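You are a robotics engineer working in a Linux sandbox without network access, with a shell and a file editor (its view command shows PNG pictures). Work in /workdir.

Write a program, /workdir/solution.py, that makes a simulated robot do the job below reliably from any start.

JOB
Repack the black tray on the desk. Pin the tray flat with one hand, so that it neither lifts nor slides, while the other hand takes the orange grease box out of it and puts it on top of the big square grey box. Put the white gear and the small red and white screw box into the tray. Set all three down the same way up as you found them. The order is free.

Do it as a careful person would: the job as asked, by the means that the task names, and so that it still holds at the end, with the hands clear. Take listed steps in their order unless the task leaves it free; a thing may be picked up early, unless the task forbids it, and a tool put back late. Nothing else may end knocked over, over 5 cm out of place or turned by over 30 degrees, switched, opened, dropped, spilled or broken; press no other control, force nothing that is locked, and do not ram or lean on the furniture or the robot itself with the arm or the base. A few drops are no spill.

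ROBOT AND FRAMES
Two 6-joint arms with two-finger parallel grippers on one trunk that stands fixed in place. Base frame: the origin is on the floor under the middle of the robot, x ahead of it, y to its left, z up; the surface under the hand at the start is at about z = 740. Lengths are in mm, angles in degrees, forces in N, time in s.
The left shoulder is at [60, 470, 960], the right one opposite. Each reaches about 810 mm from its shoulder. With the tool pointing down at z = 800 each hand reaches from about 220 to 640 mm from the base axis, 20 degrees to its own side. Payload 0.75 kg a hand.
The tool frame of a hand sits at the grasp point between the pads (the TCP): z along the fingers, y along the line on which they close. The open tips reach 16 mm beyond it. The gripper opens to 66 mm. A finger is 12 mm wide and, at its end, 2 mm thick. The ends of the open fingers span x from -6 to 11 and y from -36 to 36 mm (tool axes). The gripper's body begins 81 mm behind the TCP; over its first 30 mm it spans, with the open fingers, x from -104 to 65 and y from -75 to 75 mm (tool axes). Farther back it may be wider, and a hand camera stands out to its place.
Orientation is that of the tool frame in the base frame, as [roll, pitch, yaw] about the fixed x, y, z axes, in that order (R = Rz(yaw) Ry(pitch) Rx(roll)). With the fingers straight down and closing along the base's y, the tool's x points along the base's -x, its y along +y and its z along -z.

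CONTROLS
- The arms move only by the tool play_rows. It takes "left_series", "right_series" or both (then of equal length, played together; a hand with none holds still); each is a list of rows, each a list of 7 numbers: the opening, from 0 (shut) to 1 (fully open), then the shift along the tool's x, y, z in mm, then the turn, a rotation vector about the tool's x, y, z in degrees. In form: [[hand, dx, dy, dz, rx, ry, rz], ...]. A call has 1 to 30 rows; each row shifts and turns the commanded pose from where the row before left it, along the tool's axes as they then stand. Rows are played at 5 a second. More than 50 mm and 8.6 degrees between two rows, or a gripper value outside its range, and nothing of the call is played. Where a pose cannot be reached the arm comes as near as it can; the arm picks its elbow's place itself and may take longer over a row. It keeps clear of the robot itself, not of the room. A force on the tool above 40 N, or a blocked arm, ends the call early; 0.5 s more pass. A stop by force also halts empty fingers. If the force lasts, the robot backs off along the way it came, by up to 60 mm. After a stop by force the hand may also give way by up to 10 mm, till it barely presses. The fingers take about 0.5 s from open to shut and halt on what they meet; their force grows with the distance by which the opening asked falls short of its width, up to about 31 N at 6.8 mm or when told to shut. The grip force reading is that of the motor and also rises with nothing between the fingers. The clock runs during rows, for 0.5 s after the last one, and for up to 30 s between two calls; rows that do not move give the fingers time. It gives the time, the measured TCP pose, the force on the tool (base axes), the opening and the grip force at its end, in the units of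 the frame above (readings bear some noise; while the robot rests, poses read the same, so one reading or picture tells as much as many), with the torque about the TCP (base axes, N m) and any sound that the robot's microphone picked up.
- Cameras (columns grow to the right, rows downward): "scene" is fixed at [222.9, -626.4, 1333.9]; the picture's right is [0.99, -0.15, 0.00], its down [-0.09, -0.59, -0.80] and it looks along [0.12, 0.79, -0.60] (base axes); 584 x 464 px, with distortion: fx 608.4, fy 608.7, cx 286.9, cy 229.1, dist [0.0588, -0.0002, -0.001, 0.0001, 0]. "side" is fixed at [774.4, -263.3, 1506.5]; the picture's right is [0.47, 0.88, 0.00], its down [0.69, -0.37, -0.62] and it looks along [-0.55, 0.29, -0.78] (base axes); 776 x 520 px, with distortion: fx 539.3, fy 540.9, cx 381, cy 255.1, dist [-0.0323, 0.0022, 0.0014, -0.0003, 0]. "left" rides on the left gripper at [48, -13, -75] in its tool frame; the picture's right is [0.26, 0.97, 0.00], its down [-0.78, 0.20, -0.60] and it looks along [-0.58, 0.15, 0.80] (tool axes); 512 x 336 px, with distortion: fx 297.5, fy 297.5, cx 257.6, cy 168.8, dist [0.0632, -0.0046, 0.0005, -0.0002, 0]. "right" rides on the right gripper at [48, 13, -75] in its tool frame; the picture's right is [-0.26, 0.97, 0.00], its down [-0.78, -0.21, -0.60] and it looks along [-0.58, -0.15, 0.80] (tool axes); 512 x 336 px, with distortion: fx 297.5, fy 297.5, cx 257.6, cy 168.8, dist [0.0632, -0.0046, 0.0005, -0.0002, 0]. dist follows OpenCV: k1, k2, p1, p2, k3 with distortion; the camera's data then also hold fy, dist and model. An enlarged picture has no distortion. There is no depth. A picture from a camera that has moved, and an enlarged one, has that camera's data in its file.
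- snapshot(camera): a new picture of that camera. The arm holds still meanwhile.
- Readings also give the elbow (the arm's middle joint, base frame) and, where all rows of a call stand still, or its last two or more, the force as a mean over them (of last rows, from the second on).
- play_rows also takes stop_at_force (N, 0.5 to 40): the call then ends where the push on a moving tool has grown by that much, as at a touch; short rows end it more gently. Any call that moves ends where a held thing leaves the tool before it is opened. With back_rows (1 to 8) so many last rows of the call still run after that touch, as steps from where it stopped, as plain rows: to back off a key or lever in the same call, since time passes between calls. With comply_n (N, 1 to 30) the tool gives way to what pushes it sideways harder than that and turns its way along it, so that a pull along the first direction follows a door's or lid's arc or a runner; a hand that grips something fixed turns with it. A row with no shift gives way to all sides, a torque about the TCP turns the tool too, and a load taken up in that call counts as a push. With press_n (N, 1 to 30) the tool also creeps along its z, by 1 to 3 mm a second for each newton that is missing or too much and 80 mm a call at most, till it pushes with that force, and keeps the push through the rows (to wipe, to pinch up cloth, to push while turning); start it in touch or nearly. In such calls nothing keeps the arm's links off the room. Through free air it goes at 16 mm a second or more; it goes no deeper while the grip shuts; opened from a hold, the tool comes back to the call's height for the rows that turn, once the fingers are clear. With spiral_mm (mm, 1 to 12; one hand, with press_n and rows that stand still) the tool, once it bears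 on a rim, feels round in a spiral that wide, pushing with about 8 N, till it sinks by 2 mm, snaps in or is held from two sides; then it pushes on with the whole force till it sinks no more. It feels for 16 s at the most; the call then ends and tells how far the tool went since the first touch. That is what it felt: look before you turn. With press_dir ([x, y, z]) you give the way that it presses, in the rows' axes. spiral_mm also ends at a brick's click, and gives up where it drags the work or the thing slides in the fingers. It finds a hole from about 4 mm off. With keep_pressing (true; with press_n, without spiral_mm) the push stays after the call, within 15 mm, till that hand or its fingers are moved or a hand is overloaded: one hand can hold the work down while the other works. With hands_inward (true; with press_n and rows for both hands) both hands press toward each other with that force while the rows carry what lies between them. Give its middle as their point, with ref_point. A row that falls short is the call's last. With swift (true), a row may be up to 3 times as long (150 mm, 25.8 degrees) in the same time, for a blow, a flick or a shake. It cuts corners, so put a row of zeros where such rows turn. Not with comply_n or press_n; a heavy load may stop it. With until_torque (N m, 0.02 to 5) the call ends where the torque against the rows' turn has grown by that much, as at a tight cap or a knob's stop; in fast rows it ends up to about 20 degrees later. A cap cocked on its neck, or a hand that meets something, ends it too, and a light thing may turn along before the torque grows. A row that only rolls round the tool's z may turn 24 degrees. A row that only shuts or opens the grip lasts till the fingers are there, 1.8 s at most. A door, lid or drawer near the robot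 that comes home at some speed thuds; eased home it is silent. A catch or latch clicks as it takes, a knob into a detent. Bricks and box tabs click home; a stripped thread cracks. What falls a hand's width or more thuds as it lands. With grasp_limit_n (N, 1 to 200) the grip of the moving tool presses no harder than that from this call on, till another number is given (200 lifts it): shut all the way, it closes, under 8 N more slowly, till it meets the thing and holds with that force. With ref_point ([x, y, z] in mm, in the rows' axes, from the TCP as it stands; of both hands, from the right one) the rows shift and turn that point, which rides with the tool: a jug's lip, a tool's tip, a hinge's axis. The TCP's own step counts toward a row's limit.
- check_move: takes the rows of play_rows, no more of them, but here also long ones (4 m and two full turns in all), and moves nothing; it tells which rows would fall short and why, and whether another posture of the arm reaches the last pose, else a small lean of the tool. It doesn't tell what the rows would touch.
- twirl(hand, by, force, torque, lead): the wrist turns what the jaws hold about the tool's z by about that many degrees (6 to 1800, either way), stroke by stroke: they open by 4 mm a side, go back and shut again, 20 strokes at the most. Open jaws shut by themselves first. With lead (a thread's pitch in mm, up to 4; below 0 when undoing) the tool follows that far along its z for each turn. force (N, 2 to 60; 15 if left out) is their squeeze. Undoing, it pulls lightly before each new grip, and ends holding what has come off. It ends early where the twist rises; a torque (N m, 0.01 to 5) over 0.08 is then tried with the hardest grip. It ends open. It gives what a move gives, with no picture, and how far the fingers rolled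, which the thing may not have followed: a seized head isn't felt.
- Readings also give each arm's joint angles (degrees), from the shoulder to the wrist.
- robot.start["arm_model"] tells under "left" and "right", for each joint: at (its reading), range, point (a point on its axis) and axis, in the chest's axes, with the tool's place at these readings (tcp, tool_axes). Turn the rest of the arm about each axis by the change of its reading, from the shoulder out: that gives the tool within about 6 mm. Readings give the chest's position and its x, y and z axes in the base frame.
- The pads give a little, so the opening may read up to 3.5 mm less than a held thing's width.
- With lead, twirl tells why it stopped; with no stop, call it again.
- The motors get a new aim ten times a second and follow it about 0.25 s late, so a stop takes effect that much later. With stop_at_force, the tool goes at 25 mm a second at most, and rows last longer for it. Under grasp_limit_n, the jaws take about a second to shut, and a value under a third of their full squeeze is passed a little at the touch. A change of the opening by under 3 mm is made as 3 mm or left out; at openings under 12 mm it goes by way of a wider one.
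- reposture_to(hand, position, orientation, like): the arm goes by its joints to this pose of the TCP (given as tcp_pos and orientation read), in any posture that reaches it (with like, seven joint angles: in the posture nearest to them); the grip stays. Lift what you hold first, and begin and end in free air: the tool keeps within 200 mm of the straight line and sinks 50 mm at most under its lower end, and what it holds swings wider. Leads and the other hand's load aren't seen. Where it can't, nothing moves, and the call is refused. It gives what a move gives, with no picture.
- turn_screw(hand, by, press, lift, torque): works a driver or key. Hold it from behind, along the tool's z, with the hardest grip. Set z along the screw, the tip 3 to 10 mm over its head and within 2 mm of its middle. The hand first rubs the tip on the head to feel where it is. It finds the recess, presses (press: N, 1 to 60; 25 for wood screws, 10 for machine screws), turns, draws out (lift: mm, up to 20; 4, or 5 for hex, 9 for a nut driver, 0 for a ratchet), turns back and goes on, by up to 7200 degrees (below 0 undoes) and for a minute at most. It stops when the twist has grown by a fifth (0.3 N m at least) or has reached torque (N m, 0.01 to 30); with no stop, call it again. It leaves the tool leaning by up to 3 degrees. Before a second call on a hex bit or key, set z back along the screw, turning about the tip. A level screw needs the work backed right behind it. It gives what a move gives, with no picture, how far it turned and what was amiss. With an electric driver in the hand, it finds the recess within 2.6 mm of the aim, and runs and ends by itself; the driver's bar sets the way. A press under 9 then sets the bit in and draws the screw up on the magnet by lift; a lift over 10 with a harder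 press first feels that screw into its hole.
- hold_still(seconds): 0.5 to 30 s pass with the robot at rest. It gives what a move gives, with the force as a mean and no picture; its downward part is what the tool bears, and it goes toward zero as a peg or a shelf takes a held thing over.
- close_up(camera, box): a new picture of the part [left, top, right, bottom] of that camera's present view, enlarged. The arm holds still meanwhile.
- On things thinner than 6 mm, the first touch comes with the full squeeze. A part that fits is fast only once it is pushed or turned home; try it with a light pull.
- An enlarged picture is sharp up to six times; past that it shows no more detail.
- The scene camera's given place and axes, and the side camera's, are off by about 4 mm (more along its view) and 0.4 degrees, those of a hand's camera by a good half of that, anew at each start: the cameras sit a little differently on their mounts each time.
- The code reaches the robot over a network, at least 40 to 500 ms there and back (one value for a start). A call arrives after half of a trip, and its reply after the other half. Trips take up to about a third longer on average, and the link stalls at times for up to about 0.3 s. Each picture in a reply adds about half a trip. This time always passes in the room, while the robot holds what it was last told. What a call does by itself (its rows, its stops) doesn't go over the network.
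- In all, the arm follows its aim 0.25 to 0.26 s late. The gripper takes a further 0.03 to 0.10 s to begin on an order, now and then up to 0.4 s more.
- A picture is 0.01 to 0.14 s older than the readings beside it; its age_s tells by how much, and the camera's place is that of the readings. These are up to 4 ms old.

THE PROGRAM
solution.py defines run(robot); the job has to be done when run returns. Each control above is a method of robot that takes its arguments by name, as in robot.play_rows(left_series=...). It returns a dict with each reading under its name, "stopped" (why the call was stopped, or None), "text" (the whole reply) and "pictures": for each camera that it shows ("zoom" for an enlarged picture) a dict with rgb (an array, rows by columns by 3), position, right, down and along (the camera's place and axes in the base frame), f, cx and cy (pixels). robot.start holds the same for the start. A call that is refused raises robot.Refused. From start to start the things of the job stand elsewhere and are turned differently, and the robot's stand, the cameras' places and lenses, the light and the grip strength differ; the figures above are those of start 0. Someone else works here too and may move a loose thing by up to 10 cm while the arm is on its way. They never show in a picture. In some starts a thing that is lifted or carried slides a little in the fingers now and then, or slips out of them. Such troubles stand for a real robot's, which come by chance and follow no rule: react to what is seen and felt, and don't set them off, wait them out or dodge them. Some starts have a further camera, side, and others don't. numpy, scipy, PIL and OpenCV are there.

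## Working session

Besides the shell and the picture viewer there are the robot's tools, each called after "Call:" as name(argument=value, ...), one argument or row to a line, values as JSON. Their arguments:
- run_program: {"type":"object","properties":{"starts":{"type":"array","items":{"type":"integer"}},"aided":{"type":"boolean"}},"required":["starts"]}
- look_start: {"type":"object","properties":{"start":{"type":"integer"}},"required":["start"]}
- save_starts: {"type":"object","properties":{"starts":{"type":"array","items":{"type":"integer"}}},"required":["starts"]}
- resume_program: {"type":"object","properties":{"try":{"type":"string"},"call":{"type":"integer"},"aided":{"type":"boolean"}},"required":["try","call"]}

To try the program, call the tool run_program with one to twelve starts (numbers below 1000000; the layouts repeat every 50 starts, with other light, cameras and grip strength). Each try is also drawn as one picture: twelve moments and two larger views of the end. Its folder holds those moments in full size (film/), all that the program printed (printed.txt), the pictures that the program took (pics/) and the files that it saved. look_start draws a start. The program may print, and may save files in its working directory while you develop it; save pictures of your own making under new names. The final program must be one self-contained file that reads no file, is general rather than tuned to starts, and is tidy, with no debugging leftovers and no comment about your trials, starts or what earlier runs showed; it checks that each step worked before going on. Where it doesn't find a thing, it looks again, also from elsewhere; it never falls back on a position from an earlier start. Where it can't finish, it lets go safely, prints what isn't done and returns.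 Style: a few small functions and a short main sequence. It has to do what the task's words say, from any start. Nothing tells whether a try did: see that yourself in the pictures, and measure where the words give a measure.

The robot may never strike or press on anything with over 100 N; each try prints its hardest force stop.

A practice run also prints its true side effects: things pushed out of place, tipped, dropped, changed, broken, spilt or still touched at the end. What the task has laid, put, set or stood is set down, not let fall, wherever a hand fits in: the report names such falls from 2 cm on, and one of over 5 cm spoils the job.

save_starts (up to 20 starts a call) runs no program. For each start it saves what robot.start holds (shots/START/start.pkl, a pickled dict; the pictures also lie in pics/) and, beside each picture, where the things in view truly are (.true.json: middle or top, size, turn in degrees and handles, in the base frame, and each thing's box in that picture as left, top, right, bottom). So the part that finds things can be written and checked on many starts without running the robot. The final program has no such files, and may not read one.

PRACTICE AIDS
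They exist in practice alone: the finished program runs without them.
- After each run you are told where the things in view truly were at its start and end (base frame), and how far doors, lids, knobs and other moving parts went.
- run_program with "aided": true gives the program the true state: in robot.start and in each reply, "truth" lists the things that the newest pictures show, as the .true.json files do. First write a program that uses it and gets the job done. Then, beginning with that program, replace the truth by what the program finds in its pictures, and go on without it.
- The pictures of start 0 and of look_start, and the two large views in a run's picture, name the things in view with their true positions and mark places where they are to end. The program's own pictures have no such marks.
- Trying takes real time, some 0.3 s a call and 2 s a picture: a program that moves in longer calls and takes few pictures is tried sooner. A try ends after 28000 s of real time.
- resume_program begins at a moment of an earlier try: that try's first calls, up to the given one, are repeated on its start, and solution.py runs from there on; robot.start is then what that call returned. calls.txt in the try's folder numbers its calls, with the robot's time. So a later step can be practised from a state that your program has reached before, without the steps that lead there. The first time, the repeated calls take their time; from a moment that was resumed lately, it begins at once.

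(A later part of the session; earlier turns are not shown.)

```bash
cd /workdir/dev; ls -la . p; wc -l p/*.py; cat p/a_geo.py
```

```text
.:
total 146864
drwxr-xr-x 4 agent agent      4096 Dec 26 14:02 .
drwxr-xr-x 7 agent agent      4096 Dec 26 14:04 ..
-rw-r--r-- 1 agent agent 119562890 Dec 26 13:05 acc.pkl
-rw-r--r-- 1 agent agent       263 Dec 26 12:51 build.sh
-rw-r--r-- 1 agent agent      1703 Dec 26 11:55 cols.py
-rw-r--r-- 1 agent agent       339 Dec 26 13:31 ed.py
-rw-r--r-- 1 agent agent      2631 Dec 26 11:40 exp1.py
-rw-r--r-- 1 agent agent      5992 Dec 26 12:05 exp2.py
-rw-r--r-- 1 agent agent      4798 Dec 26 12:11 exp3.py
-rw-r--r-- 1 agent agent      2477 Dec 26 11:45 feas.py
-rw-r--r-- 1 agent agent       670 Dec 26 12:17 fr.py
-rw-r--r-- 1 agent agent    480166 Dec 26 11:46 grease.pkl
-rw-r--r-- 1 agent agent      1104 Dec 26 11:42 grip.py
-rw-r--r-- 1 agent agent      5441 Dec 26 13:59 hooks.py
-rw-r--r-- 1 agent agent    480166 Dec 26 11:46 hotend.pkl
-rw-r--r-- 1 agent agent      3452 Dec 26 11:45 kin.py
-rw-r--r-- 1 agent agent      1899 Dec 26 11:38 lib.py
-rw-r--r-- 1 agent agent     47203 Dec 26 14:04 main.py
-rw-r--r-- 1 agent agent      5441 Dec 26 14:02 mock.py
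-rw-r--r-- 1 agent agent   4283253 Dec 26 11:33 odd.png
drwxr-xr-x 2 agent agent      4096 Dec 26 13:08 p
drwxr-xr-x 2 agent agent      4096 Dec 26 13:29 p_old1
-rw-r--r-- 1 agent agent    480166 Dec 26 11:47 printed.pkl
-rw-r--r-- 1 agent agent      1732 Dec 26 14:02 replay.py
-rw-r--r-- 1 agent agent       646 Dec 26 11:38 room.py
-rw-r--r-- 1 agent agent    480166 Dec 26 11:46 screw.pkl
-rw-r--r-- 1 agent agent       409 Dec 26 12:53 sheet.py
-rw-r--r-- 1 agent agent   3783385 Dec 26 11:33 sheet0.png
-rw-r--r-- 1 agent agent   3769841 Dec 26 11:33 sheet1.png
-rw-r--r-- 1 agent agent   3703115 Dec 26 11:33 sheet2.png
-rw-r--r-- 1 agent agent   3849495 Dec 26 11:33 sheet3.png
-rw-r--r-- 1 agent agent       714 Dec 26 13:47 smoke.py
-rw-r--r-- 1 agent agent      1580 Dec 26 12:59 t_acc.py
-rw-r--r-- 1 agent agent       763 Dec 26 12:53 t_acc2.py
-rw-r--r-- 1 agent agent      1828 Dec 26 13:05 t_acc3.py
-rw-r--r-- 1 agent agent       579 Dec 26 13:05 t_acc4.py
-rw-r--r-- 1 agent agent      1646 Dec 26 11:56 t_coarse.py
-rw-r--r-- 1 agent agent      1611 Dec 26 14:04 t_dbg.py
-rw-r--r-- 1 agent agent      1334 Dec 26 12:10 t_fit.py
-rw-r--r-- 1 agent agent       895 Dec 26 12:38 t_p2.py
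-rw-r--r-- 1 agent agent      1777 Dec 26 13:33 t_plan.py
-rw-r--r-- 1 agent agent      1860 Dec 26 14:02 t_start.py
-rw-r--r-- 1 agent agent       697 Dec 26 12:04 t_tray.py
-rw-r--r-- 1 agent agent       987 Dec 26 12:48 t_vis.py
-rw-r--r-- 1 agent agent    480166 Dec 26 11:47 tool.pkl
-rw-r--r-- 1 agent agent      1454 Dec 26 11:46 tops.py
-rw-r--r-- 1 agent agent   1397435 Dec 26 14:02 v.png
-rw-r--r-- 1 agent agent   3621754 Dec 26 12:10 v12.png
-rw-r--r-- 1 agent agent   3754858 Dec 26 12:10 v2.png
-rw-r--r-- 1 agent agent      8925 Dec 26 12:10 vis.py
-rw-r--r-- 1 agent agent      6257 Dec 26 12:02 vis_ncc.py

p:
total 64
drwxr-xr-x 2 agent agent  4096 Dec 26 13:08 .
drwxr-xr-x 4 agent agent  4096 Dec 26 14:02 ..
-rw-r--r-- 1 agent agent  5926 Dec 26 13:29 a_geo.py
-rw-r--r-- 1 agent agent 14045 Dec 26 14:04 b_vis.py
-rw-r--r-- 1 agent agent  8086 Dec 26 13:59 c_arm.py
-rw-r--r-- 1 agent agent  8925 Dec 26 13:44 d_plan.py
-rw-r--r-- 1 agent agent 10221 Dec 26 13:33 e_job.py
  158 p/a_geo.py
  246 p/b_vis.py
  155 p/c_arm.py
  164 p/d_plan.py
  249 p/e_job.py
  972 total
"""Repack the tray: pin it, move the grease box onto the grey box, put the gear and the screw box in.

Lengths are in mm, angles in degrees. A pose of a hand is [x, y, z, heading, lean, tilt]: the
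fingers hang down, close across the heading, and swing toward the heading by the tilt.
"""
from copy import deepcopy
from dataclasses import dataclass, replace
from functools import cached_property

import cv2
import numpy as np
from scipy.spatial.distance import cdist
from scipy.spatial.transform import Rotation

DESK = 740.
OPEN = 66.
TIPS = 16.      # beyond the TCP
UP = np.array([0, 0, 1., 0, 0, 0])


class Setback(Exception):
    """A step did not work."""


# ---------------------------------------------------------------- shapes

def rot(axes, *angles):
    """Rotation matrices for turns about the named axes in a row; the angles may be arrays."""
    R = np.eye(3)
    for axis, angle in zip(axes, angles):
        K = np.cross(np.eye(3), np.eye(3)['XYZ'.index(axis)])
        a = np.radians(angle)[..., None, None]
        R = R @ (np.eye(3) + np.sin(a) * K + (1 - np.cos(a)) * (K @ K))
    return R


def tool_axes(pose):
    return rot('ZXY', pose[..., 3], pose[..., 4], 180 - pose[..., 5])


def pose_of(tcp, axes):
    heading, lean, pitch = Rotation.from_matrix(axes).as_euler('ZXY', degrees=True).T
    return np.concatenate([tcp, np.stack([heading, lean, wrap(180 - pitch)], -1)], -1)


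def wrap(angle, period=360):
    return (angle + period / 2) % period - period / 2


def grid(*values):
    """All combinations of the values, one to a row."""
    return np.stack(np.meshgrid(*values, indexing='ij'), -1).reshape(-1, len(values)).astype(float)


@dataclass(frozen=True)
class Block:
    """A prism with rounded corners, hollow if it has a wall. Its own axes start in the middle of its foot."""
    size: tuple
    x: float = 0.
    y: float = 0.
    foot: float = DESK
    yaw: float = 0.
    corner: float = 0.
    wall: float = 0.
    name: str = ''
    lean: float = 0.
    tilt: float = 0.

    @cached_property
    def axes(self):
        return rot('ZXY', self.yaw, self.lean, self.tilt)

    @property
    def origin(self):
        return np.array([self.x, self.y, self.foot])

    @property
    def top(self):
        return self.foot + self.size[2]

    @property
    def seat(self):
        """The height at which things stand in or on it."""
        return self.foot + (self.wall or self.size[2])

    def place(self, points):
        return points @ self.axes.T + self.origin

    def local(self, points):
        return (points - self.origin) @ self.axes

    def place_hand(self, holds):
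        return pose_of(self.place(holds[..., :3]), self.axes @ tool_axes(holds))

    def local_hand(self, poses):
        return pose_of(self.local(poses[..., :3]), self.axes.T @ tool_axes(poses))

    def held_at(self, pose, hold):
        """Where it is when a hand at this pose has this hold on it."""
        axes = tool_axes(pose) @ tool_axes(hold).T
        yaw, lean, tilt = Rotation.from_matrix(axes).as_euler('ZXY', degrees=True)
        x, y, foot = pose[:3] - axes @ hold[:3]
        return replace(self, x=x, y=y, foot=foot, yaw=yaw, lean=lean, tilt=tilt)

    def corners(self):
        return grid([-.5, 0, .5], [-.5, 0, .5], [0, 1]) * self.size

    def margin(self, q):
        """How far points in its own axes lie outside its footprint."""
        u, v = (np.abs(q[..., k]) - self.size[k] / 2 + self.corner for k in range(2))
        return np.hypot(np.maximum(u, 0), np.maximum(v, 0)) + np.minimum(np.maximum(u, v), 0) - self.corner

    def outside(self, points):
        return self.margin(self.local(points))

    def distance(self, points):
        q = self.local(points)
        u = np.abs(self.margin(q) + self.wall / 2) - self.wall / 2 if self.wall else self.margin(q)
        v = np.maximum(-q[..., 2], q[..., 2] - self.size[2])
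        return np.hypot(np.maximum(u, 0), np.maximum(v, 0)) + np.minimum(np.maximum(u, v), 0)


@dataclass
class Balls:
    centres: np.ndarray
    radii: np.ndarray
    name: str = 'arm'

    def grown(self, margin):
        return replace(self, radii=self.radii + margin)

    def distance(self, p):
        radii = np.broadcast_to(self.radii, self.centres.shape[:-1]).ravel()
        return (cdist(p.reshape(-1, 3), self.centres.reshape(-1, 3)) - radii).min(1).reshape(p.shape[:-1])


TRAY, GREASE, GREY, SCREWS, GEAR = 'tray', 'grease box', 'grey box', 'screw box', 'gear'
SHAPES = {TRAY: Block((195, 170, 32), corner=10, wall=4, name=TRAY),
          GREASE: Block((40, 100, 34), foot=DESK + 4, name=GREASE),
          GREY: Block((115, 115, 40), name=GREY),
          SCREWS: Block((70, 50, 25), foot=DESK + 3, name=SCREWS),
          GEAR: Block((52, 52, 12), foot=DESK + 3, corner=26, name=GEAR)}


def furniture(tray):
    """Zones to keep out of. The robot's stand varies, so most are measured from the tray."""
    def zone(x0, x1, y0, y1, top, corner=0, foot=DESK):
        return Block((x1 - x0, y1 - y0, top - foot), tray.x + (x0 + x1) / 2, tray.y + (y0 + y1) / 2, foot, 0, corner)
    return [Block((3000, 3000, 100), foot=DESK - 100),                  # desk
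            Block((440, 1230, 55), -35, 0, 780),                        # the robot's platform
            zone(-58, 330, 125, 470, 1300),                             # printer
            zone(-95, -45, 155, 190, 1110, foot=980),                   # its handle
            zone(-75, 345, 108, 480, 785),                              # its plinth
            zone(107, 313, -140, 66, 905, 103),                         # whisky stand
            zone(150, 270, -97, 23, 1130, 60),                          # decanter
            zone(-190, -20, -508, -338, 960, 85),                       # plush cat: head,
            zone(-200, 75, -1000, -358, 900, 80),                       # body
            zone(-250, -145, -443, -318, 790, 40)]                      # and paw
```

```bash
cd /workdir/dev; cat p/b_vis.py
```

```text
# ---------------------------------------------------------------- seeing

# The upper faces as patches (half width, from, to, colour), and the mix of colours that shows each best.
FACES = {GREY: [(58, -58, 58, (212, 200, 180)), (58, 26, 58, (142, 146, 150)), (47, 32, 49, (190, 190, 190)),
                (49, -15, 15, (100, 95, 88)), (44, -46, -28, (180, 170, 153))],
         GREASE: [(20, -50, 50, (232, 155, 80)), (20, 22, 50, (243, 130, 52)), (17, -6, 6, (125, 90, 55)),
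                  (15, -38, -25, (205, 140, 78))],
         SCREWS: [(35, -25, 25, (245, 240, 230)), (35, 11, 25, (210, 100, 95)), (20, -8, 8, (125, 122, 118)),
                  (25, -19, -12, (210, 205, 197))],
         GEAR: [(26, -26, 26, (225, 218, 205))],
         TRAY: [(98, -85, 85, (48, 45, 45))]}
MIXES = {GREY: (0, .5, .5), GREASE: (1, 0, -.5), SCREWS: (0, 1, 0), GEAR: (0, .5, .5), TRAY: (1, 0, -.5)}
SYMMETRY = {GREY: 90, GREASE: 180, SCREWS: 180, GEAR: 30, TRAY: 180}
HANDS = 'left', 'right'
SLOTS = {name: np.arange(6) + 6 * k for k, name in enumerate(['scene', 'side', *HANDS, *SHAPES])}


class World:
    """One Gaussian over the errors of the cameras and the poses of the things: a turn and a shift for each."""

    def __init__(self):
        self.mean = np.zeros(6 * len(SLOTS))
        self.cov = np.diag(np.r_[np.repeat([.4, 4, .4, 4, 3, 5, 3, 5], 3), np.ones(6 * len(SHAPES))]**2)
        self.known = set()

    def error(self, camera, state=None):
        state = (self.mean if state is None else state)[SLOTS[camera]]
        return Rotation.from_rotvec(state[:3], degrees=True).as_matrix(), state[3:]

    def thing(self, name, state=None):
        lean, tilt, yaw, x, y, foot = (self.mean if state is None else state)[SLOTS[name]]
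        return replace(SHAPES[name], x=x, y=y, foot=foot, yaw=yaw, lean=lean, tilt=tilt)

    def things(self, but=None):
        return [self.thing(name) for name in SHAPES if name in self.known and name != but]

    def put(self, thing, doubt, wobble=.05):
        """Forget what was known of a thing, and believe it to be here."""
        slot = SLOTS[thing.name]
        self.mean[slot] = thing.lean, thing.tilt, thing.yaw, thing.x, thing.y, thing.foot
        self.cov[slot], self.cov[:, slot] = 0, 0
        self.cov[slot, slot] = np.array([wobble, wobble, doubt, doubt, doubt, 1 + wobble])**2
        self.known.add(thing.name)

    def drift(self, hand, degrees):
        """A hand's error changes as its joints turn."""
        self.cov[SLOTS[hand], SLOTS[hand]] += np.repeat([1., 9], 3) * degrees / 50


class View:
    """A picture, with the parts of the robot that may stand in its way."""

    def __init__(self, world, camera, picture, pivot, hiding):
        self.world, self.camera, self.picture, self.pivot = world, camera, picture, pivot
        gain = np.clip(225 / np.percentile(picture['rgb'][..., 0], 98), 1, 1.4)
        self.image = cv2.GaussianBlur((picture['rgb'] * gain).astype(np.float32), (0, 0), .7)
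        self.hiding = Balls(self.local(np.vstack([b.centres for b in hiding])), np.hstack([b.radii for b in hiding]) + 1.5)

    def frame(self, state=None):
        turn, shift = self.world.error(self.camera, state)
        axes = np.array([self.picture[key] for key in ('right', 'down', 'along')]).T
        return turn @ (self.picture['position'] - self.pivot) + self.pivot + shift, turn @ axes

    def local(self, points, state=None):
        eye, axes = self.frame(state)
        return (points - eye) @ axes

    def pixels(self, points, state=None):
        p, lens = self.local(points, state), self.picture
        u = p[..., :2] / np.maximum(p[..., 2:], 1)
        r = np.minimum((u * u).sum(-1, keepdims=True), 3)
        return u * (1 + lens['dist'][0] * r + lens['dist'][1] * r * r) * [lens['f'], lens['fy']] + [lens['cx'], lens['cy']]

    def colours(self, pixels):
        flat = pixels.reshape(len(pixels), -1, 2).astype(np.float32)
        return cv2.remap(self.image, flat, None, cv2.INTER_LINEAR, borderMode=cv2.BORDER_REPLICATE).reshape(*pixels.shape[:-1], 3)

    def shows(self, points, blocks=(), state=None):
        """Which points are in the picture and hidden neither by the robot nor by the blocks."""
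        u, rays = self.pixels(points, state), self.local(points, state)
        seen = ((u > 3) & (u < np.array(self.image.shape[1::-1]) - 4)).all(-1)
        far = np.linalg.norm(rays, axis=-1, keepdims=True)
        centres, radii = self.hiding.centres, self.hiding.radii
        ahead = rays / far @ centres.T
        seen &= ~(((centres**2).sum(1) - ahead**2 < radii**2) & (ahead > radii) & (ahead < far)).any(-1)
        back = (self.frame(state)[0] - points) / far
        for block in blocks:
            seen &= block.distance(points + np.multiply.outer(np.arange(3, 90, 3), back)).min(0) > -.2
        return seen


def smear(image, kernel):
    return cv2.filter2D(image.astype(np.float32), -1, kernel.astype(np.float32), borderType=cv2.BORDER_CONSTANT)


def slopes(rgb, name):
    return np.dstack(np.gradient(cv2.GaussianBlur(np.sqrt(np.abs(rgb @ MIXES[name])), (0, 0), .8)))


def paint(name, points):
    """How a thing and its surroundings look from above, at points in its own axes."""
    rgb = np.zeros(points.shape)
    for half, low, high, colour in FACES[name]:
        rgb[(np.abs(points[..., 0]) <= half) & (points[..., 1] >= low) & (points[..., 1] <= high)] = colour
    rgb[SHAPES[name].margin(points) > -2.5 * (name == GEAR)] = (125, 90, 65) if name == TRAY else (80, 70, 60)
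    return rgb


def search(view, thing, reach):
    """Match a thing's upper face against the picture as if seen from above; yields the best places."""
    def square(half):
        return grid(*[np.arange(-half, half + 1) * 3] * 2, 0).reshape(2 * half + 1, -1, 3)
    name, rim = thing.name, int(np.hypot(*thing.size[:2]) / 6) + 3
    ground, patch = square(int(reach / 3) + rim) + [thing.x, thing.y, thing.top], square(rim)
    layers = [ground, ground - [0, 0, thing.top - thing.seat]]      # a tray is dark at the height of its rim and of its floor
    others = [replace(other, size=np.add(other.size, 6)) for other in view.world.things(name) if thing.wall]
    rgb = np.max([view.colours(view.pixels(layer)) for layer in layers], 0)
    seen = np.all([view.shows(layer, others) for layer in layers], 0)[..., None]
    slope = slopes(rgb, name)
    directions = seen * slope / np.hypot(np.linalg.norm(slope, axis=-1, keepdims=True), 1 if thing.wall else .25)
    core = np.linalg.norm(patch, axis=-1) < min(thing.size[:2]) / 2.2
    mean = np.abs(smear(rgb * seen, core) / (smear(seen, core)[..., None] + 1e-3))
    cast = np.log((mean + 25) / (paint(name, patch)[core].mean(0) + 25))
    likeness = np.exp(-cast.var(-1) / .25**2 - (cast.mean(-1) / .8)**2)
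    yaws = {GEAR: [0], TRAY: np.arange(0, 180, 3)}.get(name, np.arange(0, 360, 7.5))
    scores = []
    for yaw in yaws:
        pattern = slopes(paint(name, patch @ rot('Z', yaw)), name)
        pattern /= np.linalg.norm(pattern, axis=-1).sum()
        if thing.wall:
            floor = thing.margin(patch @ rot('Z', yaw)) < -3
            likeness = 1.5 * np.exp(-12 * smear(seen[..., 0] * np.clip(rgb @ MIXES[name] / 25 - 2, 0, 1), floor / floor.sum()))
        scores.append(likeness * sum(smear(directions[..., k], pattern[..., k]) for k in range(2)))
    scores, ground = np.array(scores)[:, rim:-rim, rim:-rim], ground[rim:-rim, rim:-rim]
    for _ in range(3):
        k, i, j = np.unravel_index(scores.argmax(), scores.shape)
        search.score = scores[k, i, j]; search.all = getattr(search, 'all', []) + [(scores[k, i, j], ground[i, j, 0], ground[i, j, 1], yaws[k])]
        if scores[k, i, j] > .35:
            yield replace(thing, x=ground[i, j, 0], y=ground[i, j, 1], yaw=yaws[k])
        scores[:, np.linalg.norm(ground - ground[i, j], axis=-1) < 20] = 0


def edges(thing, eye):
    """Short pieces of a thing's outline that can be seen from a point, clockwise in its own axes."""
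    if thing.name == GEAR:
        angles = -(np.arange(0, 390, 30)[:, None] + [-10, -3.5, 3.5, 10]).ravel()[:49]
        lines = [np.resize([20.5, 26, 26, 20.5], (49, 1)) * rot('Z', angles)[..., 0]]
    else:
        halves = [((thing.size[k % 2] - thing.wall) / 2, thing.size[1 - k % 2] / 2 - thing.corner) for k in range(4)]
        lines = [np.linspace([a, b, 0], [a, -b, 0], int(b / 5) + 1) @ rot('Z', -90 * k) for k, (a, b) in enumerate(halves)]
    pieces = np.vstack([np.stack([line[:-1], line[1:]], 1) for line in lines])
    facing = np.cross(pieces[:, 1] - pieces[:, 0], thing.local(eye) - pieces[:, 0])[:, 2] > 0
    upper = pieces[~facing] if thing.wall else pieces
    return np.vstack([upper + [0, 0, thing.size[2]], pieces[facing] + [0, 0, thing.wall]])


def fit(view, world, guess):
    """Pull a thing's outline onto the picture's edges. Gives the share that fits and the new mean and covariance."""
    name = guess.name
    free = np.r_[SLOTS[view.camera], SLOTS[name]]
    prior, state = np.linalg.inv(world.cov), world.mean.copy()
    state[SLOTS[name][3:5]] = guess.x, guess.y
    state[SLOTS[name][2]] += wrap(guess.yaw - state[SLOTS[name][2]], SYMMETRY[name])
    pieces = edges(world.thing(name, state), view.frame()[0])

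    def middles(state):
        return view.pixels(world.thing(name, state).place(pieces.mean(1)), state)
    for span in np.array([9, 6, 4, 2.5, 2]) * (.6 if name == GEAR else 1):
        thing = world.thing(name, state)
        points = thing.place(pieces)
        seen = view.shows(points.mean(1), world.things(but=name), state)
        start, end = np.moveaxis(view.pixels(points, state), 1, 0)
        normals = (end - start)[:, ::-1] * [1, -1] / (np.linalg.norm(end - start, axis=1, keepdims=True) + 1e-9)
        scale = view.picture['f'] / np.linalg.norm(view.local(points.mean((0, 1)), state))
        offsets = np.linspace(-1.5, 1.5, 41) * max(span * scale, 2)
        across = normals[:, None, None]
        strips = np.linspace(start, end, 9, axis=1)[:, 1:-1, None] + offsets[:, None] * across
        step = np.sqrt(view.colours(strips + .8 * across)) - np.sqrt(view.colours(strips - .8 * across))
        strength = np.maximum(step.mean(1) @ [1.5, 0, -1.5], 0) if name == TRAY else np.linalg.norm(step.mean(1), axis=-1)
        peaks = (strength >= np.roll(strength, 1, 1)) & (strength >= np.roll(strength, -1, 1))
        best = (peaks * np.sqrt(strength) * np.exp(-(1.2 * offsets / offsets[-1])**2)).argmax(1)
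        trust = seen * np.clip(strength[np.arange(len(best)), best] / 1.2, 0, 1)**2
        goals, noise = (start + end) / 2 + offsets[best, None] * normals, max(span * scale / 3, .7)
        for _ in range(3):
            now, J = middles(state), np.zeros((len(pieces), len(state)))
            miss = ((goals - now) * normals).sum(1)
            for k in free:
                J[:, k] = ((middles(state + .05 * (np.arange(len(state)) == k)) - now) * normals).sum(1) / .05
            weights = trust / (noise**2 + miss**2) / (10 if name == TRAY else 3)
            cov = np.linalg.inv(J.T * weights @ J + prior)
            state = state + cov @ (J.T * weights @ miss - prior @ (state - world.mean))
    hits = trust * (np.abs(miss) < max(scale, 1))
    fit.dbg = (start, end, seen, hits)
    return hits.sum() / max(seen.sum(), len(pieces) * (.7 if name == TRAY else .3)), state, cov


def mismatch(view, world, name, state):
    """How much the colours on a thing's upper face differ from its print, whichever way round it is."""
    thing, shape = world.thing(name, state), SHAPES[name]
    points = grid(*(np.arange(-side / 2, side / 2, 1.5) for side in shape.size[:2]), 0).reshape(-1, int(np.ceil(shape.size[1] / 1.5)), 3)
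    face = thing.place(points + [0, 0, shape.wall or shape.size[2]])
    seen = view.shows(face, world.things(but=name) + [thing], state) & (shape.margin(points) < -2 - shape.corner / 5)
    if seen.mean() < .15:
        return 1.

    def tones(rgb):
        blurred = cv2.GaussianBlur(np.dstack([rgb, seen]) * seen[..., None].astype(float), (0, 0), 2)[seen]
        return np.log(25 + blurred[:, :3] / blurred[:, 3:])
    actual = tones(view.colours(view.pixels(face, state)))
    differences = [actual - tones(paint(name, points @ rot('Z', yaw))) for yaw in range(0, 360, max(SYMMETRY[name], 90))]
    return min(np.hypot(d.std(), d.mean() / 5) for d in differences)


def suppositions(view, guess):
    """Beliefs to start a fit from: the thing stands where it did, it was moved, the hand's error has changed."""
    for moved, changed in ((False, False), (True, False), (False, True)):
        if moved or guess.name in view.world.known:
            belief = deepcopy(view.world)
            if moved:
                belief.put(guess, 40)
            if changed and view.camera in HANDS:
                belief.drift(view.camera, 300)
            yield belief


def recognise(view, thing, reach):
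    """Look for a thing within reach of where it is thought to be, and take in what the picture tells."""
    world, name, best = view.world, thing.name, (.55 if thing.name == TRAY else .7, None)
    for guess in search(view, thing, reach) if reach else [thing]:
        for rank, belief in enumerate(suppositions(view, guess)):
            turns = (0, 10, 20) if name == GEAR else (0,)
            share, mean, cov = max((fit(view, belief, replace(guess, yaw=guess.yaw + turn)) for turn in turns), key=lambda f: f[0])
            surprise = (mean - belief.mean) @ np.linalg.solve(belief.cov, mean - belief.mean)
            wrong = mismatch(view, belief, name, mean)
            recognise.dbg.append((getattr(search, 'score', 0) if reach else 0, rank, share, surprise, wrong))
            if share - .05 * rank > best[0] and surprise < 30 and wrong < (.3 if name == TRAY else .15):
                best = share - .05 * rank, (mean, cov, belief.known); recognise.fit = fit.dbg
            if best[0] > .88:
                break
        if best[0] > .82:
            break
    if best[1]:
        world.mean, world.cov, world.known = best[1]
    return bool(best[1])
```

```bash
cd /workdir/dev; cat p/c_arm.py p/d_plan.py
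```

```text
# ---------------------------------------------------------------- arms

UPPER_ARM, FOREARM, TOOL, ELBOW_KINK = 305.85, 300., 200., 11.23
JOINT_RANGE = np.array([[-30, -70, 24, -160, 5, -172], [130, 70, 160, 160, 124, 172]])
DEAD_BAND = np.array([.15, 1.15, .45, .17, .22, .17])      # how far each joint trails its command
BLOCKED = 12.                                               # the risk of a pose that hits something
STILL = [[0.] * 6]


def steps(tcp, axes):
    """The shifts and turns, in the tool's axes, from each pose to the next."""
    back = np.swapaxes(axes[:-1], 1, 2)
    return (back @ np.diff(tcp, axis=0)[..., None])[..., 0], Rotation.from_matrix(back @ axes[1:]).as_rotvec(degrees=True)


class Arm:
    def __init__(self, robot, world, name):
        self.robot, self.world, self.name = robot, world, name
        self.side = 1 if name == 'right' else -1
        self.shoulder = np.array([60., -470 * self.side, 960])
        self.slack, self.opening = np.zeros(6), OPEN
        self.held = self.hold = None       # the thing in the fingers, as it stood, and the hand's pose in that thing's axes
        self.note(robot.start)

    def note(self, reply):
        """Take in the readings."""
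        self.width = reply[self.name + '_gripper_width']
        axes = Rotation.from_euler('xyz', reply[self.name + '_orientation'], degrees=True).as_matrix()
        self.q = self.inverse(np.array(reply[self.name + '_tcp_pos']), axes)

    def forward(self, q):
        """The TCP, the tool's axes and the elbow at these joint angles."""
        waist, shoulder, elbow, roll, pitch, spin = np.moveaxis(q, -1, 0)
        joint = self.shoulder + UPPER_ARM * rot('ZY', self.side * waist, shoulder + ELBOW_KINK)[..., 2]
        forearm = rot('ZY', self.side * waist, shoulder + elbow)
        axes = forearm @ rot('ZYZ', self.side * roll, pitch, self.side * spin)
        return joint + FOREARM * forearm[..., 2] + TOOL * axes[..., 2], axes, joint

    def inverse(self, tcp, axes):
        def acos(c):
            return np.degrees(np.arccos(np.clip(c, -1, 1)))

        def atan(y, x):
            return self.side * np.degrees(np.arctan2(y, x))
        wrist = tcp - TOOL * axes[..., 2] - self.shoulder
        d = np.linalg.norm(wrist, axis=-1)
        waist = atan(wrist[..., 1], wrist[..., 0])
        shoulder = acos(wrist[..., 2] / d) - acos((UPPER_ARM**2 + d**2 - FOREARM**2) / (2 * UPPER_ARM * d)) - ELBOW_KINK
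        elbow = acos((d**2 - UPPER_ARM**2 - FOREARM**2) / (2 * UPPER_ARM * FOREARM)) + ELBOW_KINK
        W = rot('YZ', -shoulder - elbow, -self.side * waist) @ axes
        return np.stack([waist, shoulder, elbow, atan(W[..., 1, 2], W[..., 0, 2]), acos(W[..., 2, 2]),
                         atan(W[..., 2, 1], -W[..., 2, 0])], -1)

    def joints(self, poses):
        """The joint readings at which the hand truly has these poses."""
        turn, shift = self.world.error(self.name)
        return self.inverse(poses[..., :3] - shift, turn.T @ tool_axes(poses))

    def pose(self):
        """Where the hand truly is."""
        turn, shift = self.world.error(self.name)
        tcp, axes, _ = self.forward(self.q)
        return self.unwound(pose_of(tcp + shift, turn @ axes))

    def unwound(self, poses):
        """The same poses with headings between which the wrist can turn."""
        wrist = poses[..., :3] - TOOL * tool_axes(poses)[..., 2] - self.shoulder
        ahead = np.degrees(np.arctan2(wrist[..., 1], wrist[..., 0]))
        poses = poses.copy()
        poses[..., 3] = ahead + wrap(poses[..., 3] - ahead)
        return poses

    def balls(self, poses, width, load=()):
        """Balls that cover the fingers (the first 24), the hand, its load and the arm."""
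        hand = [(a * (4 + .07 * s), b * (width / 2 + 1.5 + .18 * s), 16 - s, 1.5 + .18 * s)
                for s, a, b in grid([2, 12, 24, 38, 55, 72], [-1, 1], [-1, 1])]
        hand += [(x, y, -89, 15) for x, y in grid([-11, 7], np.linspace(-62, 62, 6))]
        hand += [(50, 13 * self.side, -82, 13), (30, 13 * self.side, -86, 9), (-88, -10, -117, 27), (-88, 10, -117, 27),
                 (-52, 0, -120, 22), (-12, 0, -122, 32), (0, 0, -160, 34), (0, 0, -205, 42)]
        hand = np.array(hand + [(*point, 0) for point in load])
        centres = poses[..., None, :3] + hand[:, :3] @ np.swapaxes(tool_axes(poses), -1, -2)
        tcp, axes, elbow = self.forward(self.joints(poses))
        links = [np.linspace(elbow, end, 6, axis=-2) for end in (tcp - TOOL * axes[..., 2], self.shoulder)]
        return Balls(np.concatenate([centres, *links], -2), np.r_[hand[:, 3], 45, 40, 36, 34, 34, 40, [50] * 6])

    def shape(self):
        return self.balls(self.pose(), self.width)

    def risk(self, poses, width, obstacles, load=()):
        """Near 0 for a pose well clear of obstacles and joint limits, 1 for each graze, and steeply more beyond."""
        q = self.joints(poses)
        spare = np.minimum(q - JOINT_RANGE[0], JOINT_RANGE[1] - q).min(-1)
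        balls = self.balls(poses[spare > 0], width, load)
        gaps = [1.5 * spare[spare > 0]]
        for obstacle in obstacles:
            gap = obstacle.distance(balls.centres) - balls.radii
            gaps += [gap[:, :12].min(1) + 3, gap[:, 12:].min(1) - 4]
        risk, gaps = 3 * BLOCKED - spare, np.array(gaps)
        risk[spare > 0] = np.where(gaps < 0, 1 - 2 * gaps, np.exp(-np.abs(gaps) / 8)).sum(0)
        return risk

    def send(self, rows, **options):
        for k in range(0, len(rows), 30):
            reply = self.robot.play_rows(**{self.name + '_series': [[self.opening / OPEN, *row] for row in rows[k:k + 30]]}, **options)
            self.note(reply)
            if reply['stopped']:
                self.slack = np.zeros(6)
                raise Setback(f'the {self.name} hand was stopped: {reply["stopped"]}')

    def move(self, corners, step=25, pressing=False):
        """Go straight from corner to corner, at so many mm a row, leading each joint by its dead band."""
        corners = np.vstack([self.pose(), corners])
        path = self.joints(np.linspace(corners[:-1], corners[1:], 80, axis=1).reshape(-1, 6))
        aims = [self.q + self.slack]
        for q, change in zip(path[1:], np.diff(path, axis=0)):
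            self.slack = np.clip(self.slack + 8 * change, -DEAD_BAND, DEAD_BAND)
            aims.append(q + self.slack)
        shifts, turns = steps(*self.forward(np.array(aims))[:2])
        rows = np.cumsum(np.r_[0, np.maximum(np.linalg.norm(shifts, axis=1), 4 * np.linalg.norm(turns, axis=1)) / step])
        marks = np.linspace(0, rows[-1], int(rows[-1]) + 2)
        aims = np.array([np.interp(marks, rows, angles) for angles in np.transpose(aims)]).T
        self.world.drift(self.name, min(np.abs(path[-1] - path[0]).max(), 75))
        self.send(np.hstack(steps(*self.forward(aims)[:2])).tolist() + STILL)
        if pressing:
            self.slack = aims[-1] - self.q

    def sink(self, pose, below=0):
        """Go down to a pose, or so far below it, in short steps. False if the hand is held up before."""
        while (height := self.pose()[2] - pose[2] + below) > 2.5:
            step = min(height, 9)
            self.move(pose + (height - below - step) * UP, 6, pressing=True)
            if step > 6 and height - (self.pose()[2] - pose[2] + below) < step / 3:
                return False
            if step < 6:
                break
        return True

    def rise(self, height):
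        """Go straight up by so much; a hand that was pressing down needs more than one go."""
        goal = self.pose() + height * UP
        for _ in range(3):
            if self.pose()[2] < goal[2] - min(8, height / 2):
                self.move(goal, 10)

    def press_down(self, force):
        """Press straight down, and go on pressing until the hand is moved."""
        down = -tool_axes(self.pose())[2]
        self.send(STILL * 3, press_n=force, press_dir=down.tolist(), keep_pressing=True)

    def grip(self, opening):
        if opening != self.opening:
            self.opening = opening
            self.send(STILL * 3)


# ---------------------------------------------------------------- planning

GRIPS = {GREASE: (40, 50, 18), SCREWS: (50, OPEN, 9), GEAR: (50, OPEN, 1.5)}   # width, opening, height of the tips
BAYS = {SCREWS: 42, GEAR: -42}      # how far left of the tray's middle each is best put
RELAY = Block((220, 64, 3), 345, -25, yaw=-60)     # a strip of the desk that both hands reach
HEADROOM = 16                       # between a carried thing and the edge that it passes over
ELBOW_ROOM = 7                      # kept between the arms on top of the usual margin
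LIFT = 45
LET_GO = 10                         # how far the fingers open to release


@dataclass
class Plan:
    risk: float
    arm: Arm = None
    grasp: np.ndarray = None
    landing: np.ndarray = None
    obstacles: list = None
    pin: np.ndarray = None


def by_risk(option):
    return option.risk


def effort(start, end):
    return np.linalg.norm((end - start) * [1, 1, 1, 1.5, 3, 3], axis=-1)


def route(arm, start, goal, obstacles, width, load=()):
    """The corners of a path, bent at random until it is clear, and how much riskier it is than its ends."""
    spread = np.outer([0, 1, 1, 0], [50, 50, 10, 20, 0, 0] if len(load) else [60, 60, 50, 30, 0, 12])
    dice = np.random.default_rng(0)
    inherent = np.linspace(*arm.risk(np.array([start, goal]), width, obstacles, load), 36)
    best = np.linspace(start, goal, 4)
    for turn, scale in enumerate([0] + [1, .5, 1, .25] * 4):
        corners = best + scale * spread * dice.normal(size=(30 if scale else 1, 4, 6))
        corners[0] = best
        paths = np.linspace(corners[:, :-1], corners[:, 1:], 12, endpoint=False, axis=2).reshape(-1, 36, 6)
        risks = arm.risk(paths, width, obstacles, load)
        flips = np.abs(np.diff(arm.joints(paths), axis=1)).max((1, 2)) > 35
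        extra = (risks - inherent).max(1) + BLOCKED * flips
        k = np.argmin(extra + risks.mean(1) + effort(corners[:, :-1], corners[:, 1:]).sum(1) / 500)
        best = corners[k]
        if extra[k] < .15 + turn**2 / 100:
            break
    return best[1:], extra[k]


def grasps(arm, thing):
    """Poses that take a thing across its narrow side, and how awkward each is."""
    turns = np.arange(0, 360, 30) if thing.corner else np.array([0, 180]) + 90 * (thing.size[1] > thing.size[0])
    slides = [0] if thing.corner else np.linspace(-1, 1, 5) * max(thing.size[:2]) / 5
    leans = {GREASE: np.arange(-20, 21, 5), SCREWS: [-8, 0, 8], GEAR: [0]}[thing.name]
    slide, turn, lean, tilt = grid(slides, turns, leans, np.arange(-28, 43, 7)).T
    axes = rot('ZXY', turn, lean, 180 - tilt)
    tips = np.c_[slide[:, None] * rot('Z', turn)[:, :2, 0], GRIPS[thing.name][2] + 5.5 * np.abs(axes[:, 2, 0])]
    poses = thing.place_hand(np.c_[tips - TIPS * axes[..., 2], turn, lean, tilt])
    return arm.unwound(poses), np.abs(slide) / 150 + np.abs(lean) / 7 + (tilt / 70)**2


def hold_on(thing, grasp):
    """The hand's pose in a thing's axes, once the fingers have shut and squared it."""
    hold = thing.local_hand(grasp)
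    square = hold * [1, 1, 1, 1, 0, 1]
    square[:3] += TIPS * (tool_axes(hold) - tool_axes(square))[:, 2]
    return square


def load_of(thing, hold):
    """The corners of a held thing in the tool's axes."""
    return (thing.corners() - hold[:3]) @ tool_axes(hold)


def spots(thing, target, neighbours):
    """Places (x, y, yaw) for a thing in or on the target, and how poor each is."""
    places = grid(*(np.linspace(-.3, .3, 11) * side for side in target.size[:2]), np.arange(0, 360, 15))
    places = np.c_[target.place(places * [1, 1, 0])[:, :2], places[:, 2] + target.yaw]
    rims = places[:, None] + thing.corners()[::2] * (.85 if thing.corner else 1) @ rot('Z', -places[:, 2])
    gaps = np.min([-target.outside(rims) - target.wall] + [other.outside(rims) for other in neighbours], (0, 2))
    if target.wall:
        return places[gaps > 9], (np.exp((9 - gaps) / 5) + ((places[:, 1] - target.y - BAYS[thing.name]) / 35)**2)[gaps > 9]
    return places[gaps > 2], ((np.hypot(places[:, 0] - target.x, places[:, 1] - target.y) / 40)**2 + (8 - gaps) / 20)[gaps > 2]


def landing(arm, hold, thing, target, obstacles, near, stay=1 / 600):
    """The risk of the best pose in which to set down a held thing, and that pose."""
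    places, poor = spots(thing, target, [other for other in obstacles if other.name in SHAPES and other.name != target.name])
    if not len(places):
        return BLOCKED, near
    tcp = rot('Z', places[:, 2]) @ hold[:3] + np.c_[places[:, :2], np.full(len(places), target.seat)]
    poses = arm.unwound(np.c_[tcp, hold[3:] + places[:, 2:] * [1, 0, 0]])
    risk = arm.risk(poses, GRIPS[thing.name][0] + LET_GO, obstacles) + poor + effort(near, poses) * stay
    return risk.min(), poses[risk.argmin()]


def options(arm, thing, target, obstacles):
    """Ways for an arm to take a thing and set it on the target, as far as the two ends go."""
    poses, risk = grasps(arm, thing)
    risk += arm.risk(poses, GRIPS[thing.name][1], obstacles)
    risk[risk < BLOCKED] += arm.risk(poses[risk < BLOCKED] + LIFT * UP, GRIPS[thing.name][1], obstacles) / 2
    order = np.argsort(risk)[:np.sum(risk < min(risk.min() + 4, BLOCKED))]
    _, kinds = np.unique(poses[order, 5 if thing.corner else 3:].round(), axis=0, return_index=True)
    for k in order[np.sort(kinds)[:8]]:
        more, pose = landing(arm, hold_on(thing, poses[k]), thing, target, obstacles, poses[k])
        yield Plan(risk[k] + more, arm, poses[k], pose, obstacles)


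def choose(candidates, thing, target):
    """The least risky plan, once the way between its ends is counted too."""
    best = Plan(BLOCKED)
    for option in sorted(candidates, key=by_risk)[:8]:
        if option.risk + .5 < best.risk:
            load, above = load_of(thing, hold_on(thing, option.grasp)), option.landing + clearance(target) * UP
            option.risk += route(option.arm, option.grasp + LIFT * UP, above, option.obstacles, GRIPS[thing.name][0], load)[1]
            best = min(best, option, key=by_risk)
    return best


def plan(arms, thing, target, obstacles):
    return choose([option for arm in arms for option in options(arm, thing, target, obstacles)], thing, target)


def clearance(target):
    return max(target.top, DESK + 32) + HEADROOM - target.seat


def pins(arm, tray):
    """Poses with the shut fingers slanting into the tray and resting on its rim, and how unsure each is."""
    wall, along, inset, skew, slant, spin = grid(range(4), np.linspace(-1, 1, 9), [12, 19, 26], range(-60, 61, 20), [50, 60],
                                                 range(-120, 121, 30)).T
    depth, length = np.array(tray.size)[np.array([wall, wall + 1], int) % 2] / 2
    tips = rot('Z', 90 * wall) @ np.c_[inset - depth, along * (length - 14), tray.size[2] + 6 - inset / 3][..., None]
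    axes = rot('ZYZ', 90 * wall + skew, 180 - slant, spin)
    return arm.unwound(pose_of(tray.place(tips[..., 0] - TIPS * axes[..., 2]), tray.axes @ axes)), 4 * np.exp(-inset / 8)


def plan_pinned(taker, pinner, thing, target, tray, obstacles):
    """A pose for one arm on the tray's rim, and a plan for the other that keeps clear of it."""
    poses, risks = pins(pinner, tray)
    around = replace(thing, size=np.add(thing.size, [10, 10, 0]))
    risks += pinner.risk(poses - 10 * UP, 0, [other for other in obstacles if other.name != TRAY] + [around])
    order = np.argsort(risks)[:min(np.sum(risks < BLOCKED / 2), 400)]
    poses, risks = poses[order], risks[order] + pinner.risk(poses[order] + LIFT * UP, 0, obstacles) / 2
    arms = [pinner.balls(pose, 0).grown(ELBOW_ROOM) for pose in poses]
    free = sorted(options(taker, thing, target, obstacles), key=by_risk)
    ends = np.array([[option.grasp, option.grasp + LIFT * UP, option.landing] for option in free]).reshape(-1, 3, 6)
    promise = risks + [(taker.risk(ends, GRIPS[thing.name][1], [arm]).clip(0, [BLOCKED, 6, 3]).sum(1)
                        + [option.risk for option in free]).min(initial=BLOCKED * 9) for arm in arms]
    return choose([replace(option, risk=option.risk + risks[k], pin=poses[k]) for k in np.argsort(promise)[:10]
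                   for option in options(taker, thing, target, obstacles + [arms[k]])], thing, target)


def vantage(arm, thing, distance, obstacles):
    """A pose from which the hand's camera sees a thing between and beyond the fingers."""
    heading, tilt, far = grid(np.arange(-180, 180, 20), [-10, 5, 20], np.array([.8, 1, 1.25]) * distance).T
    poses = np.c_[np.zeros((len(far), 3)), heading, 0 * tilt, tilt]
    seen = [48, 13 * arm.side, -75] + far[:, None] * [-.47, -.12 * arm.side, .87]
    poses[:, :3] = [thing.x, thing.y, thing.top] - (tool_axes(poses) @ seen[..., None])[..., 0]
    poses = arm.unwound(poses)
    risk = arm.risk(poses, OPEN, obstacles) * 3 + effort(arm.pose(), poses) / 600 + np.abs(far / distance - 1) + tilt / 60
    return poses[risk.argmin()]
```

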